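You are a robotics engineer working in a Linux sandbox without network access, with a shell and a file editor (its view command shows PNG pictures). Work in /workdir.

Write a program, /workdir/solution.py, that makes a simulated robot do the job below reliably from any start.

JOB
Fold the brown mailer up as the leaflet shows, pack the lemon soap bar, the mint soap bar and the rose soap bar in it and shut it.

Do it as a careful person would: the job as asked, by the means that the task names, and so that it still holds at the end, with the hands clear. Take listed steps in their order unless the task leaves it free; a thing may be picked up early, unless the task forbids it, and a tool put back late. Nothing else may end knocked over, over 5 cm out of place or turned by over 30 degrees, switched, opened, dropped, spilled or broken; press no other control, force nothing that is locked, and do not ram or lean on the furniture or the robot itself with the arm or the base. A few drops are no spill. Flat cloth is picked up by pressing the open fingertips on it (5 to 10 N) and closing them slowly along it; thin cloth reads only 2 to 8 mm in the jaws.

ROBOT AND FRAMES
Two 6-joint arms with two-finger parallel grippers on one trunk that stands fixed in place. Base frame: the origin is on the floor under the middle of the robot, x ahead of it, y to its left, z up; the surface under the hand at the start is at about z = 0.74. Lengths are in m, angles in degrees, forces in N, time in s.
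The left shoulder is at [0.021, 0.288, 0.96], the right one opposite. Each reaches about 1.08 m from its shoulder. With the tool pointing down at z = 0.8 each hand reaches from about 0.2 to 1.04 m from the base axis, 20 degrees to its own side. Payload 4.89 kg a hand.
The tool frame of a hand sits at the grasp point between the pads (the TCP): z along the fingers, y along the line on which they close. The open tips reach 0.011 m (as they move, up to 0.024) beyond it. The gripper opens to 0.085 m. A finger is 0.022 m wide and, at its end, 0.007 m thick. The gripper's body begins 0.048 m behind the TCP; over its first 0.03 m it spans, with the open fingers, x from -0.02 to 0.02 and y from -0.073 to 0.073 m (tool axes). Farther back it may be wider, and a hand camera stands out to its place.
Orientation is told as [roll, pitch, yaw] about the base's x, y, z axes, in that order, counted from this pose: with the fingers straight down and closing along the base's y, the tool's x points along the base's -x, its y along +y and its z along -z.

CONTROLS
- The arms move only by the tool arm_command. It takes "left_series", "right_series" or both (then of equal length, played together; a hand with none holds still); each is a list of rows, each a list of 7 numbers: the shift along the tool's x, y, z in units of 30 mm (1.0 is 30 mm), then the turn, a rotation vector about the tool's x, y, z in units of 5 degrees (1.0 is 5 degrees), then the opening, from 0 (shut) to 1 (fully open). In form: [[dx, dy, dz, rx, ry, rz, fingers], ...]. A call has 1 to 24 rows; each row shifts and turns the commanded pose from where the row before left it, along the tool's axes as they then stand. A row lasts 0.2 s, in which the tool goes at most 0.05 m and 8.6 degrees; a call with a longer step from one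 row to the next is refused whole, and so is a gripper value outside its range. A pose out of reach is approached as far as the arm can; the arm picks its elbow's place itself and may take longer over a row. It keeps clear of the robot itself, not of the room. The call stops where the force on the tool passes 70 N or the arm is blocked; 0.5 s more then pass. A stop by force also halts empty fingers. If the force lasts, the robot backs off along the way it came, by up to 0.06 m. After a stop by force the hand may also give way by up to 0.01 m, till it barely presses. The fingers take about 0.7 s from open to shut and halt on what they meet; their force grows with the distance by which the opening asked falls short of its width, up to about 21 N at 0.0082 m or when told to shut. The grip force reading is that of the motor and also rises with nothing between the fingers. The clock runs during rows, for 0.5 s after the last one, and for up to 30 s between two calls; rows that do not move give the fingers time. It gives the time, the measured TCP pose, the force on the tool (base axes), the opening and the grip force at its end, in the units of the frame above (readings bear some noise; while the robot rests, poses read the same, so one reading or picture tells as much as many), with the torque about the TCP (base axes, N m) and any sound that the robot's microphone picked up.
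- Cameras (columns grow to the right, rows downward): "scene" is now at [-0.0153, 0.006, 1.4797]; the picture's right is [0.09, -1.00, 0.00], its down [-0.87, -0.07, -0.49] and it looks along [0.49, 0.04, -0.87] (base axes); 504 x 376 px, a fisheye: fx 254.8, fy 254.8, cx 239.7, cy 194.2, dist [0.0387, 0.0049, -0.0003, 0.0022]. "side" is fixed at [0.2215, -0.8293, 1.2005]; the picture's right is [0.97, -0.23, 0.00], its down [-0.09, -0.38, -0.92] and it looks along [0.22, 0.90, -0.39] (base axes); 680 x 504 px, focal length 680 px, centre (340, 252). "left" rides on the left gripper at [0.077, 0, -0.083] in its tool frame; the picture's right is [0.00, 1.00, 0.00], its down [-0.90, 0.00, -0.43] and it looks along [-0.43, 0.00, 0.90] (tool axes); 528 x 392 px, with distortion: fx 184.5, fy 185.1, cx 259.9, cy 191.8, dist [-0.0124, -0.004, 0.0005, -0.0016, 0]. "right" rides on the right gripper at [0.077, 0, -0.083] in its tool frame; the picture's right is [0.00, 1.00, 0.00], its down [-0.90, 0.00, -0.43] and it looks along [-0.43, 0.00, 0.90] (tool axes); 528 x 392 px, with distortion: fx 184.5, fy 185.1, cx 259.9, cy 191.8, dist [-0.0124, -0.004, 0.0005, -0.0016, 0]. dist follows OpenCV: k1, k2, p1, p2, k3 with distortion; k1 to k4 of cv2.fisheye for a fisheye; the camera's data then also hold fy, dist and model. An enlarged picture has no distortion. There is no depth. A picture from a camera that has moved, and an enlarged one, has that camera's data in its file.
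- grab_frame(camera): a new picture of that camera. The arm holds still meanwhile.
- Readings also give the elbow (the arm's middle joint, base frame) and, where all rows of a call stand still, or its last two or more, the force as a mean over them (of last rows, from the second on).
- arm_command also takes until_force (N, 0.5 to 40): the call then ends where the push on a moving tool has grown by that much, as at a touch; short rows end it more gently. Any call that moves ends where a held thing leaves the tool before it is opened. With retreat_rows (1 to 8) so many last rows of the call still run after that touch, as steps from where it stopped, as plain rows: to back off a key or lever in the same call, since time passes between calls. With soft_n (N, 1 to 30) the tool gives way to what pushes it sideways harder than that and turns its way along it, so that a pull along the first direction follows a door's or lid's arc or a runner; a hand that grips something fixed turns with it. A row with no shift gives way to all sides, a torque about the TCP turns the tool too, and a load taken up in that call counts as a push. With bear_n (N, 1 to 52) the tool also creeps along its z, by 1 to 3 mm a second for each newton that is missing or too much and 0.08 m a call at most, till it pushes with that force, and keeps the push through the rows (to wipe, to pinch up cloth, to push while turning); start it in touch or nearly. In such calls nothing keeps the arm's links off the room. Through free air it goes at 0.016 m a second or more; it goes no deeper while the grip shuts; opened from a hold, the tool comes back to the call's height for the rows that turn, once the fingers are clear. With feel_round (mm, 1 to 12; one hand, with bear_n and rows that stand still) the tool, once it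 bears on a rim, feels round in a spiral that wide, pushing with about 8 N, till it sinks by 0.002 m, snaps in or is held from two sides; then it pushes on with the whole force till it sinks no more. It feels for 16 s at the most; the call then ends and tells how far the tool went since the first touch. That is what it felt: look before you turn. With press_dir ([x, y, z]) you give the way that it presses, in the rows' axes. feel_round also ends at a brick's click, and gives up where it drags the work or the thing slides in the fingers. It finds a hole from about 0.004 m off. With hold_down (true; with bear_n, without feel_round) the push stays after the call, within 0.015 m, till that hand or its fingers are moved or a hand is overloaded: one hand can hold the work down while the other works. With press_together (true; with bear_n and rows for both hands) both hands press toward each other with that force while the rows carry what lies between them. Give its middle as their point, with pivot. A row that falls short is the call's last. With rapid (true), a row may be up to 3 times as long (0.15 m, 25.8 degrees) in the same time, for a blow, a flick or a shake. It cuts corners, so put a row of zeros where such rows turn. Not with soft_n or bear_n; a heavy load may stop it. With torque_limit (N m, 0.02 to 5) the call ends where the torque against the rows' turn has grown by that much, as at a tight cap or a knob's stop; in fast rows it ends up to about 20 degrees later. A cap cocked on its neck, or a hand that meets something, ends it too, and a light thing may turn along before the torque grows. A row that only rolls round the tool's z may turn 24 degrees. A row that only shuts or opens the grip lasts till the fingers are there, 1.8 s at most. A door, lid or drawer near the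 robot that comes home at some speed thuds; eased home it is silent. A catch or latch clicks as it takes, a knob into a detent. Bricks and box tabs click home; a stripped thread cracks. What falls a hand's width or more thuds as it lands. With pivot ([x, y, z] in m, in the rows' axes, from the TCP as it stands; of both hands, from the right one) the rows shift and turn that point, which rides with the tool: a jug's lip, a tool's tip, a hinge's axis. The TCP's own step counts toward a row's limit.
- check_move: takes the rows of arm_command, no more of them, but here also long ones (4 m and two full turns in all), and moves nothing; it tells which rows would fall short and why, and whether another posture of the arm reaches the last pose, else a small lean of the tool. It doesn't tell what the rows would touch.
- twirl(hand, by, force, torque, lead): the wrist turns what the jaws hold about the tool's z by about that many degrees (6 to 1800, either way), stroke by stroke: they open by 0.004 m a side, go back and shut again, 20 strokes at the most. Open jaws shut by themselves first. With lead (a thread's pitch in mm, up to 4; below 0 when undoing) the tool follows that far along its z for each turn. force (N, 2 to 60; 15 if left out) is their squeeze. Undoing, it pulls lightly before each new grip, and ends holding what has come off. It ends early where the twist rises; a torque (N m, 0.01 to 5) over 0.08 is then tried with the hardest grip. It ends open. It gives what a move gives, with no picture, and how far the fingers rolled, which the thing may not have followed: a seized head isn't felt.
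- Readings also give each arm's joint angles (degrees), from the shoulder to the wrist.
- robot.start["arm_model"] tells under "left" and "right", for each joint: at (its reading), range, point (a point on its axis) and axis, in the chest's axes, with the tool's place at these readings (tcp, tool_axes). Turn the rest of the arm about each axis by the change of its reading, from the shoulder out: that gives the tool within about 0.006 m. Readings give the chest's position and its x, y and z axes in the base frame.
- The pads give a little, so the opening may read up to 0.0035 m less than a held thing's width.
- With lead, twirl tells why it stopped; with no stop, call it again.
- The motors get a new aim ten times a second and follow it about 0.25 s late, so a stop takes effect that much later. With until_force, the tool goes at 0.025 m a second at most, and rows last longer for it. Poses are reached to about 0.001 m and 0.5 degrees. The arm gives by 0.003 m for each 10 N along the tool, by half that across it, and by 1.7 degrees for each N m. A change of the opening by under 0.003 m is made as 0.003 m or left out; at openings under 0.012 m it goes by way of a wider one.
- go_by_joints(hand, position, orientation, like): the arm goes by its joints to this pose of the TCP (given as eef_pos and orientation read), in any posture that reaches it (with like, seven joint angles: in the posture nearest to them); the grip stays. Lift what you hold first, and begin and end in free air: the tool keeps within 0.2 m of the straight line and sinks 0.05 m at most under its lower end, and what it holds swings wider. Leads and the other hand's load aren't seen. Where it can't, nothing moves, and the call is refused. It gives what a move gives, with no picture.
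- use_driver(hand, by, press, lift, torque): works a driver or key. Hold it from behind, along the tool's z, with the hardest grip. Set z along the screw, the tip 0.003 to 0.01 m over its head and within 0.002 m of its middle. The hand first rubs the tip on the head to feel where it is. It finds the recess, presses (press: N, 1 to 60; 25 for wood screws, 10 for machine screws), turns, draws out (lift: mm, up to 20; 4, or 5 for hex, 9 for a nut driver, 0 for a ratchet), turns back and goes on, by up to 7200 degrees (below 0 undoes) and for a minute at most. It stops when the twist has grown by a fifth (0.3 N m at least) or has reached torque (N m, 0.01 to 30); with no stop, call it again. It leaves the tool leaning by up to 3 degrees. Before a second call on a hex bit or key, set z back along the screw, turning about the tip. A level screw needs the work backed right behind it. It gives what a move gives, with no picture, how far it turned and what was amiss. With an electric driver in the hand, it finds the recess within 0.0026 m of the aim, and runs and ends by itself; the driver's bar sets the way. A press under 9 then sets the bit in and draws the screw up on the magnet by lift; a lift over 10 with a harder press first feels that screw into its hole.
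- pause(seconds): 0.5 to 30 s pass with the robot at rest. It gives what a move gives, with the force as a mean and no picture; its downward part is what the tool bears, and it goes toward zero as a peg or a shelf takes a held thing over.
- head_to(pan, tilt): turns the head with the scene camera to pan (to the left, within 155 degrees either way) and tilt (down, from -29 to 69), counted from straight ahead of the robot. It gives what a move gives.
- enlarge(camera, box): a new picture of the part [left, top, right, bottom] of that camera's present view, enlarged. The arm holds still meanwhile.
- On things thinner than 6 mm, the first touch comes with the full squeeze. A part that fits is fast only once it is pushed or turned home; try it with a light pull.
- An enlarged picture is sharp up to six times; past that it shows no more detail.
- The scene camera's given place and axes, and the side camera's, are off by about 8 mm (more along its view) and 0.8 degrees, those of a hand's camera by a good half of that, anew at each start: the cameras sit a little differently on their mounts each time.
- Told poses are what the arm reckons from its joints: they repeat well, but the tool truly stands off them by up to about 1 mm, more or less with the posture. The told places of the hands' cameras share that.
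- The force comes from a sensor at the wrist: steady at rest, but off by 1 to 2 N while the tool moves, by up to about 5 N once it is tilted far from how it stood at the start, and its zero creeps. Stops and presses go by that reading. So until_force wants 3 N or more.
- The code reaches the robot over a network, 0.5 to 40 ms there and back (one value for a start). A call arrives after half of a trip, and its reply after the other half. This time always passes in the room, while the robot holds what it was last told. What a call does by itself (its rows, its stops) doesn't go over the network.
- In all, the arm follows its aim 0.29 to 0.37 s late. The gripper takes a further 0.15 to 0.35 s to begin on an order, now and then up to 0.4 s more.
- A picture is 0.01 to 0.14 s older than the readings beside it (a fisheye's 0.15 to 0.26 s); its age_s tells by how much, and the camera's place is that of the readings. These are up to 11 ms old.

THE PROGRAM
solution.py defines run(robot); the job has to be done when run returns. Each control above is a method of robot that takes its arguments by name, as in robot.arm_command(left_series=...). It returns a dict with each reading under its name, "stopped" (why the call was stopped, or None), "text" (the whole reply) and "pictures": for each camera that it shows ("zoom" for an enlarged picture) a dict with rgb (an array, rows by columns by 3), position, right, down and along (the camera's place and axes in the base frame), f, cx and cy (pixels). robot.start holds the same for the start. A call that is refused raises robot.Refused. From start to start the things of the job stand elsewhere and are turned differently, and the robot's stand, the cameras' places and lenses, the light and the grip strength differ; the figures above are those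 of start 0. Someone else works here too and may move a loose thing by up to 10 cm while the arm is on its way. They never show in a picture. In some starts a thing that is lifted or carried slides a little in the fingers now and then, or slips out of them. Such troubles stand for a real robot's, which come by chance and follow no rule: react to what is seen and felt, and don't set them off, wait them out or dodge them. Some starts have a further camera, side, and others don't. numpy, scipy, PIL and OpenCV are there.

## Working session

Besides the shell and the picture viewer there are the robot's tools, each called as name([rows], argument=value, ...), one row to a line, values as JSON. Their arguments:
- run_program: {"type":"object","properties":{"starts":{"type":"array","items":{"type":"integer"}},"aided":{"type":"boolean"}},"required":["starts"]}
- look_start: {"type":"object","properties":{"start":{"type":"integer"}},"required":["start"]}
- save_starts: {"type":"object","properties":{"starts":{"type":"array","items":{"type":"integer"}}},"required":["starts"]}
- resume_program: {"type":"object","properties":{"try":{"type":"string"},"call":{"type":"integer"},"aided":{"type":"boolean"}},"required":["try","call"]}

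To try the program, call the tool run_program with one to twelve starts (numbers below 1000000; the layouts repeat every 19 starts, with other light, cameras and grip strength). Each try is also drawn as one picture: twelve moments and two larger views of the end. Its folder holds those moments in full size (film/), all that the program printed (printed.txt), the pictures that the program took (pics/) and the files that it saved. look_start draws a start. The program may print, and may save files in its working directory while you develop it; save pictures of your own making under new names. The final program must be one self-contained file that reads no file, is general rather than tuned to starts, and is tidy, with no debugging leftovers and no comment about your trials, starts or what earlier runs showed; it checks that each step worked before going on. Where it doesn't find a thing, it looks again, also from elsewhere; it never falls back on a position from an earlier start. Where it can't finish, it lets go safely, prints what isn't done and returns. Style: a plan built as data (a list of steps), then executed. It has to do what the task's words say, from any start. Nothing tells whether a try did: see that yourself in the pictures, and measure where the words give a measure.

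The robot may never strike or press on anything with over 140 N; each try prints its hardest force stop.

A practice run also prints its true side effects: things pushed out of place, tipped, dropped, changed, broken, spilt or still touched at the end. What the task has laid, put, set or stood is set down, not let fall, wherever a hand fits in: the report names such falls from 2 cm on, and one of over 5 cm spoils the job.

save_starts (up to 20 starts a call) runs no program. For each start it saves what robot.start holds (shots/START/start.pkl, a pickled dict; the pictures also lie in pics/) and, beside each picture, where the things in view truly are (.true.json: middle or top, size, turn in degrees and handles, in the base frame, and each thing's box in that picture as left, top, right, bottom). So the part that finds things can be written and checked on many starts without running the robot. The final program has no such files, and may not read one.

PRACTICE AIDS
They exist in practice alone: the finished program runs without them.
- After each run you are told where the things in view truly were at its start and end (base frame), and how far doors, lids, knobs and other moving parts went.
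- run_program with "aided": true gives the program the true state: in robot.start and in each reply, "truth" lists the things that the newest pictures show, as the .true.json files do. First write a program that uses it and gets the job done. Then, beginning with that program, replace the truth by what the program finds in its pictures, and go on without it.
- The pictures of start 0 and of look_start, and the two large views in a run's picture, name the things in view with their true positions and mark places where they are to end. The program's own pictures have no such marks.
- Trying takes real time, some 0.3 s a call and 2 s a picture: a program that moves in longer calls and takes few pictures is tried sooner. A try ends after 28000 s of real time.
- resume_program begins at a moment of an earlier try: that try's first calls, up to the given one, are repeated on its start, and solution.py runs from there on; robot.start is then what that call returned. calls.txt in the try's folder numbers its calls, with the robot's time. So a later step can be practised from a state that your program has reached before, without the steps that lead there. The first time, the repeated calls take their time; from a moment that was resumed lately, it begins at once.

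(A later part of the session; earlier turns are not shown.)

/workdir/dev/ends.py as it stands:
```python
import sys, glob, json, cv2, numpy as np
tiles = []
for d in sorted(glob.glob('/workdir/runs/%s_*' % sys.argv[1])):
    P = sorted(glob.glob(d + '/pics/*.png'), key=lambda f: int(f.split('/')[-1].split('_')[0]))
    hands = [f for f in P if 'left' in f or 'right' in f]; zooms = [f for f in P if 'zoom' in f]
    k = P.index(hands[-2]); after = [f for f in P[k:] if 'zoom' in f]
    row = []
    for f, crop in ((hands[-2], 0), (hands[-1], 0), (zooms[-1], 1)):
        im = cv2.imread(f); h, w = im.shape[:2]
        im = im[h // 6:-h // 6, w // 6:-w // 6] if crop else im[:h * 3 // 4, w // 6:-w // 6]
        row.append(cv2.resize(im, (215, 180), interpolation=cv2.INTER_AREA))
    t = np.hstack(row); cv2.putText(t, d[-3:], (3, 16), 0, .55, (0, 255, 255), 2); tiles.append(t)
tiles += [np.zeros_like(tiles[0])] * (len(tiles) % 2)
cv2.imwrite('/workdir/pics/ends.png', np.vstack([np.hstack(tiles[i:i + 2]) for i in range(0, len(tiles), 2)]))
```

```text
truly, at the start (base frame, m): brown mailer middle [0.362, 0.02, 0.741], turned -64.0 degrees; lemon soap bar middle [0.55, 0.266, 0.748], turned 154.0 degrees; brown mailer inside top [0.365, 0.022, 0.743], turned -64.0 degrees; mint soap bar middle [0.448, -0.294, 0.748], turned 42.0 degrees; rose soap bar middle [0.656, -0.163, 0.748], turned 132.0 degrees; filter housing middle [0.565, -0.403, 0.789], turned -90.0 degrees; filter housing middle [0.475, -0.403, 0.789], turned -90.0 degrees; silt cartridge middle [0.56, -0.485, 0.783], turned -90.0 degrees; brown mailer tuck flap middle [0.58, 0.125, 0.741], turned to -0.0 degrees (shut 90.0, open 0.0); soap parcel leaflet middle [0.756, 0.124, 0.873], turned -95.0 degrees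; brown mailer lid middle [0.51, 0.091, 0.741], turned to -0.0 degrees (shut 90.0, open 0.0); brown mailer left lid wing middle [0.464, 0.186, 0.741], turned to 0.0 degrees (shut 90.0, open 0.0); mineral cartridge middle [0.48, -0.485, 0.783], turned -90.0 degrees; filter housing middle [0.385, -0.403, 0.789], turned -90.0 degrees; brown mailer back wall middle [0.437, 0.056, 0.741], turned to -0.0 degrees (shut 90.0, open 0.0); brown mailer left back ear middle [0.387, 0.157, 0.741], turned to 0.0 degrees (shut 90.0, open 0.0)
truly, at the end (base frame, m): brown mailer middle [0.352, 0.001, 0.741], turned -89.0 degrees; lemon soap bar middle [0.356, 0.054, 0.751], turned 86.0 degrees; brown mailer inside top [0.356, 0.001, 0.743], turned -89.0 degrees; mint soap bar middle [0.358, -0.051, 0.751], turned 96.0 degrees; rose soap bar middle [0.355, 0.001, 0.751], turned 91.0 degrees; filter housing middle [0.385, -0.403, 0.789], turned -90.0 degrees; filter housing middle [0.475, -0.403, 0.789], turned -90.0 degrees; red ringed valve middle [0.45, 0.33, 0.774], turned -90.0 degrees; blue ringed valve middle [0.45, 0.388, 0.774], turned -90.0 degrees; spout ring middle [0.367, 0.355, 0.746], turned -90.0 degrees; filter housing middle [0.565, -0.403, 0.789], turned -90.0 degrees; blue button middle [0.52, 0.33, 0.747], turned -90.0 degrees; carbon cartridge middle [0.4, -0.485, 0.783], turned -90.0 degrees; valve collar middle [0.355, 0.435, 0.754], turned -90.0 degrees; red button middle [0.52, 0.388, 0.747], turned -90.0 degrees; mineral cartridge middle [0.48, -0.485, 0.783], turned -90.0 degrees
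truly, parts that move: brown mailer tuck flap turns from 90 (shut) to 0 (open) degrees: -0 at the start, -49.9 to 116.9 on the way, 88.8 at the end; brown mailer lid turns from 90 (shut) to 0 (open) degrees: -0 at the start, -10.7 to 90.8 on the way, 90.8 at the end; brown mailer left lid wing turns from 90 (shut) to 0 (open) degrees: 0 at the start, 0 to 145.5 on the way, 89 at the end; brown mailer back wall turns from 90 (shut) to 0 (open) degrees: -0 at the start, -0 to 148 on the way, 91.1 at the end; brown mailer left back ear turns from 90 (shut) to 0 (open) degrees: 0 at the start, -27.8 to 158 on the way, 89.5 at the end; brown mailer right back ear turns from 90 (shut) to 0 (open) degrees: 0 at the start, -27.8 to 157.7 on the way, 89.8 at the end; brown mailer front wall turns from 90 (shut) to 0 (open) degrees: 0 at the start, 0 to 150.5 on the way, 89.3 at the end; brown mailer left outer wall turns from 90 (shut) to 0 (open) degrees: -0 at the start, -0 to 90.4 on the way, 89.6 at the end
The mailer is folded, packed and shut.

start 352: the program ran to its end; ended at 827 s after 363 calls; force stops 0; side effects: none; picture: runs/105_start352/film.png
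truly, at the start (base frame, m): brown mailer middle [0.423, 0.16, 0.741], turned -79.0 degrees; lemon soap bar middle [0.667, 0.362, 0.748], turned -83.0 degrees; brown mailer inside top [0.427, 0.161, 0.743], turned -79.0 degrees; mint soap bar middle [0.638, -0.159, 0.748], turned -54.0 degrees; rose soap bar middle [0.664, 0.032, 0.748], turned -51.0 degrees; filter housing middle [0.575, -0.303, 0.789], turned -90.0 degrees; brown mailer right inner wall middle [0.461, -0.03, 0.741], turned to -0.0 degrees (shut 90.0, open 0.0); filter housing middle [0.485, -0.303, 0.789], turned -90.0 degrees; red ringed valve middle [0.55, 0.43, 0.774], turned -90.0 degrees; blue button middle [0.62, 0.43, 0.747], turned -90.0 degrees; brown mailer right wall top middle [0.455, 0.004, 0.741], turned to -0.0 degrees (shut 90.0, open 0.0); filter housing middle [0.665, -0.303, 0.789], turned -90.0 degrees; brown mailer left lid wing middle [0.563, 0.296, 0.741], turned to 0.0 degrees (shut 90.0, open 0.0); blue ringed valve middle [0.55, 0.488, 0.774], turned -90.0 degrees; brown mailer right back ear middle [0.525, 0.066, 0.741], turned to 0.0 degrees (shut 90.0, open 0.0); brown mailer right outer wall middle [0.448, 0.038, 0.741], turned to -0.0 degrees (shut 90.0, open 0.0)
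truly, at the end (base frame, m): brown mailer middle [0.44, 0.156, 0.741], turned -88.0 degrees; lemon soap bar middle [0.442, 0.211, 0.751], turned -92.0 degrees; brown mailer inside top [0.444, 0.156, 0.743], turned -88.0 degrees; mint soap bar middle [0.447, 0.103, 0.751], turned -85.0 degrees; rose soap bar middle [0.445, 0.156, 0.751], turned -88.0 degrees; brown mailer left wall top middle [0.437, 0.246, 0.804], turned to 91.6 degrees (shut 90.0, open 0.0); filter housing middle [0.485, -0.303, 0.789], turned -90.0 degrees; brown mailer left lid wing middle [0.438, 0.238, 0.781], turned to 89.0 degrees (shut 90.0, open 0.0); brown mailer left outer wall middle [0.437, 0.249, 0.773], turned to 89.6 degrees (shut 90.0, open 0.0); brown mailer left inner wall middle [0.437, 0.242, 0.774], turned to 87.7 degrees (shut 90.0, open 0.0); brown mailer left front ear middle [0.408, 0.245, 0.772], turned to 89.4 degrees (shut 90.0, open 0.0); carbon cartridge middle [0.5, -0.385, 0.783], turned -90.0 degrees; brown mailer left back ear middle [0.465, 0.247, 0.771], turned to 89.5 degrees (shut 90.0, open 0.0); filter housing middle [0.575, -0.303, 0.789], turned -90.0 degrees; brown mailer lid middle [0.441, 0.156, 0.804], turned to 90.1 degrees (shut 90.0, open 0.0); mineral cartridge middle [0.58, -0.385, 0.783], turned -90.0 degrees
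truly, parts that move: brown mailer right inner wall turns from 90 (shut) to 0 (open) degrees: -0 at the start, -0 to 140.4 on the way, 89.5 at the end; brown mailer right wall top turns from 90 (shut) to 0 (open) degrees: -0 at the start, -0.5 to 91.9 on the way, 89.9 at the end; brown mailer left lid wing turns from 90 (shut) to 0 (open) degrees: 0 at the start, 0 to 146.1 on the way, 89 at the end; brown mailer right back ear turns from 90 (shut) to 0 (open) degrees: 0 at the start, -26.2 to 159.4 on the way, 89.9 at the end; brown mailer right outer wall turns from 90 (shut) to 0 (open) degrees: -0 at the start, -0.2 to 90.5 on the way, 89.6 at the end; brown mailer left wall top turns from 90 (shut) to 0 (open) degrees: -0 at the start, -0 to 93.9 on the way, 91.6 at the end; brown mailer left outer wall turns from 90 (shut) to 0 (open) degrees: -0 at the start, -0 to 90.5 on the way, 89.6 at the end; brown mailer left inner wall turns from 90 (shut) to 0 (open) degrees: -0 at the start, -0 to 140.2 on the way, 87.7 at the end
Trouble while trying to pack the rose soap bar: the rose bar is not between the fingers
The mailer is folded, packed and shut.

start 356: the program ran to its end; ended at 870 s after 388 calls; force stops 0; side effects: none; picture: runs/105_start356/film.png
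truly, at the start (base frame, m): brown mailer middle [0.379, 0.02, 0.741], turned -67.0 degrees; lemon soap bar middle [0.603, 0.319, 0.748], turned 86.0 degrees; brown mailer inside top [0.383, 0.022, 0.743], turned -67.0 degrees; mint soap bar middle [0.606, -0.097, 0.748], turned -102.0 degrees; rose soap bar middle [0.681, -0.2, 0.748], turned 7.0 degrees; filter housing middle [0.615, -0.353, 0.789], turned -90.0 degrees; filter housing middle [0.525, -0.353, 0.789], turned -90.0 degrees; silt cartridge middle [0.61, -0.435, 0.783], turned -90.0 degrees; blue button middle [0.57, 0.38, 0.747], turned -90.0 degrees; mineral cartridge middle [0.53, -0.435, 0.783], turned -90.0 degrees; red ringed valve middle [0.5, 0.38, 0.774], turned -90.0 degrees; red button middle [0.57, 0.438, 0.747], turned -90.0 degrees; filter housing middle [0.435, -0.353, 0.789], turned -90.0 degrees; brown mailer tuck flap middle [0.602, 0.115, 0.741], turned to -0.0 degrees (shut 90.0, open 0.0); blue ringed valve middle [0.5, 0.438, 0.774], turned -90.0 degrees; brown mailer left lid wing middle [0.489, 0.182, 0.741], turned to 0.0 degrees (shut 90.0, open 0.0)
truly, at the end (base frame, m): brown mailer middle [0.396, 0.052, 0.741], turned -81.0 degrees; lemon soap bar middle [0.39, 0.105, 0.751], turned -81.0 degrees; brown mailer inside top [0.4, 0.053, 0.743], turned -81.0 degrees; mint soap bar middle [0.409, 0.0, 0.751], turned -77.0 degrees; rose soap bar middle [0.399, 0.053, 0.751], turned -81.0 degrees; filter housing middle [0.435, -0.353, 0.789], turned -90.0 degrees; filter housing middle [0.525, -0.353, 0.789], turned -90.0 degrees; carbon cartridge middle [0.45, -0.435, 0.783], turned -90.0 degrees; red ringed valve middle [0.5, 0.38, 0.774], turned -90.0 degrees; spout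 ring middle [0.417, 0.405, 0.746], turned -90.0 degrees; mineral cartridge middle [0.53, -0.435, 0.783], turned -90.0 degrees; brown mailer left wall top middle [0.381, 0.141, 0.804], turned to 92.0 degrees (shut 90.0, open 0.0); blue ringed valve middle [0.5, 0.438, 0.774], turned -90.0 degrees; filter housing middle [0.615, -0.353, 0.789], turned -90.0 degrees; brown mailer left back ear middle [0.409, 0.145, 0.771], turned to 89.5 degrees (shut 90.0, open 0.0); brown mailer left outer wall middle [0.381, 0.144, 0.773], turned to 89.6 degrees (shut 90.0, open 0.0)
truly, parts that move: brown mailer tuck flap turns from 90 (shut) to 0 (open) degrees: -0 at the start, -49.3 to 118.4 on the way, 89.1 at the end; brown mailer left lid wing turns from 90 (shut) to 0 (open) degrees: 0 at the start, 0 to 146.6 on the way, 89 at the end; brown mailer back wall turns from 90 (shut) to 0 (open) degrees: -0 at the start, -0 to 147.1 on the way, 91.1 at the end; brown mailer lid turns from 90 (shut) to 0 (open) degrees: -0 at the start, -12.2 to 90.5 on the way, 90.5 at the end; brown mailer left back ear turns from 90 (shut) to 0 (open) degrees: 0 at the start, -26 to 160.7 on the way, 89.5 at the end; brown mailer right back ear turns from 90 (shut) to 0 (open) degrees: 0 at the start, -26 to 156.4 on the way, 89.8 at the end; brown mailer left outer wall turns from 90 (shut) to 0 (open) degrees: -0 at the start, -0 to 90.5 on the way, 89.6 at the end; brown mailer right outer wall turns from 90 (shut) to 0 (open) degrees: -0 at the start, -0.2 to 90.5 on the way, 89.6 at the end
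Trouble while trying to pack the rose soap bar: stopped in row 8 (right hand): the held thing left the tool
Trouble while trying to pack the rose soap bar: stopped in row 16 (right hand): the held thing left the tool
The mailer is folded, packed and shut.
```

```bash
cd /workdir; python3 dev/ends.py 105; cmp solution.py runs/105_start356/solution.py && cmp solution.py /tmp/solution_104.py && echo same; python3 -m pyflakes solution.py; grep -c "" solution.py; grep -n -E "open\(|pickle|truth|imwrite|imread|np\.load" solution.py; grep -n "#" solution.py | cut -c1-150
```

```text
same
1546
81:# ---------------------------------------------------------------- the mailer's shape
175:# ---------------------------------------------------------------- pictures
180:# A sleeve's colour is told by the lesser of two mixes of red, green and blue.
432:# ---------------------------------------------------------------- the arms
498:                    # A stop also takes the push off a hand that holds the card down.
505:                # Card that slides out from between the fingers stops a call too; go on from there.
520:# ---------------------------------------------------------------- what the robot knows, and how it looks and holds
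525:# How a hand holds the card down: the keys that lead there, the key where it touches, how much deeper it aims
526:# and how far along v, to brace the card against the other hand's push.
652:# ---------------------------------------------------------------- finding the things
682:        # Gaps that are too narrow for a hand count as taken.
747:# ---------------------------------------------------------------- handling the bars
755:# What the jaws span and how the hand leans. Only the packing grasp fits into the mailer with its lid standing.
760:# `start` is the frame of the grasp on the bench, `stops` are the frames and heights that the bar then passes.
763:# The hand and the bar in it as balls: x, y, height over the fingertips, radius, and how far y follows the opening.
903:# ---------------------------------------------------------------- making room to work
904:# A place of the blank is (x, y, yaw).
910:# In the mailer's frame: where the right wrist comes nearest to its arm's base; the room that the hands need beside
911:# the blank, low down (fingers) and higher up (knuckles and camera); and where a fingertip can press to drag it.
919:# Dragging fingertips creep over the card: they start this share of the way behind their spots and end as far ahead.
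1067:# ---------------------------------------------------------------- walls and ears
1068:# Keys are (u, v, w, width, spin, lean_u, lean_v) for the right hand. Card springs back to about 0.6 of the angle
1069:# that it was held at, so each crease is bent well past its aim and kept there for a while.
1280:    # The box must be free to line itself up between the jaws.
1303:# ---------------------------------------------------------------- packing
1362:    # There is room under the lid for a bar that has to lie on another one.
1393:# ---------------------------------------------------------------- wings, tuck flap and lid
1478:# ---------------------------------------------------------------- the plan
1480:# `creases` are the angles that the step leaves, its aim first; `views` are hand pictures that help to check them.
python3.13: No module named pyflakes
```

View /workdir/pics/ends.png

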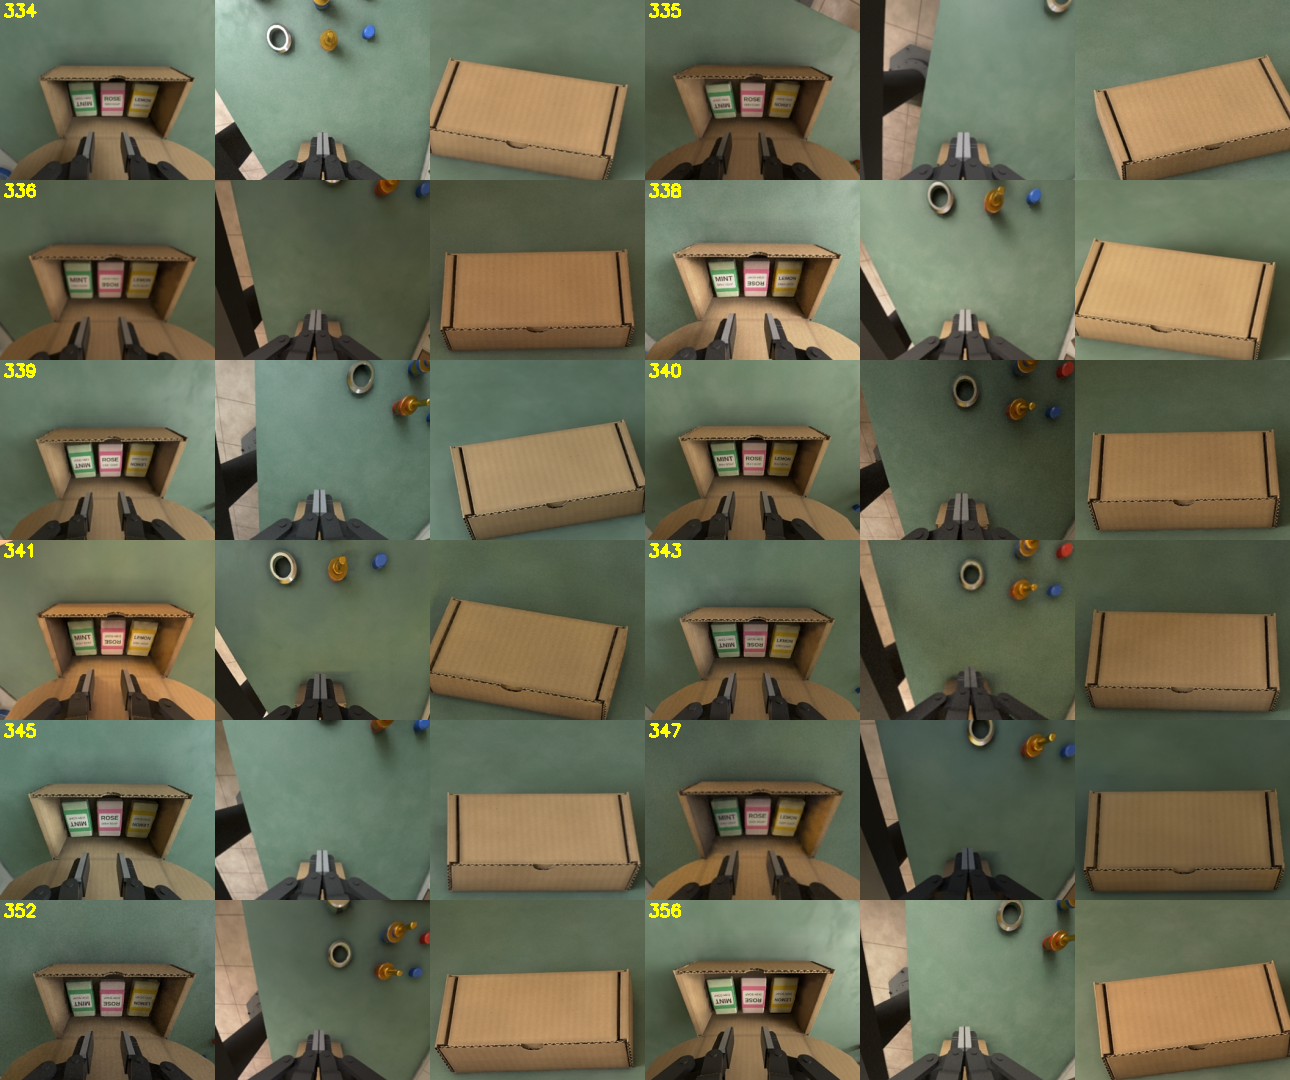

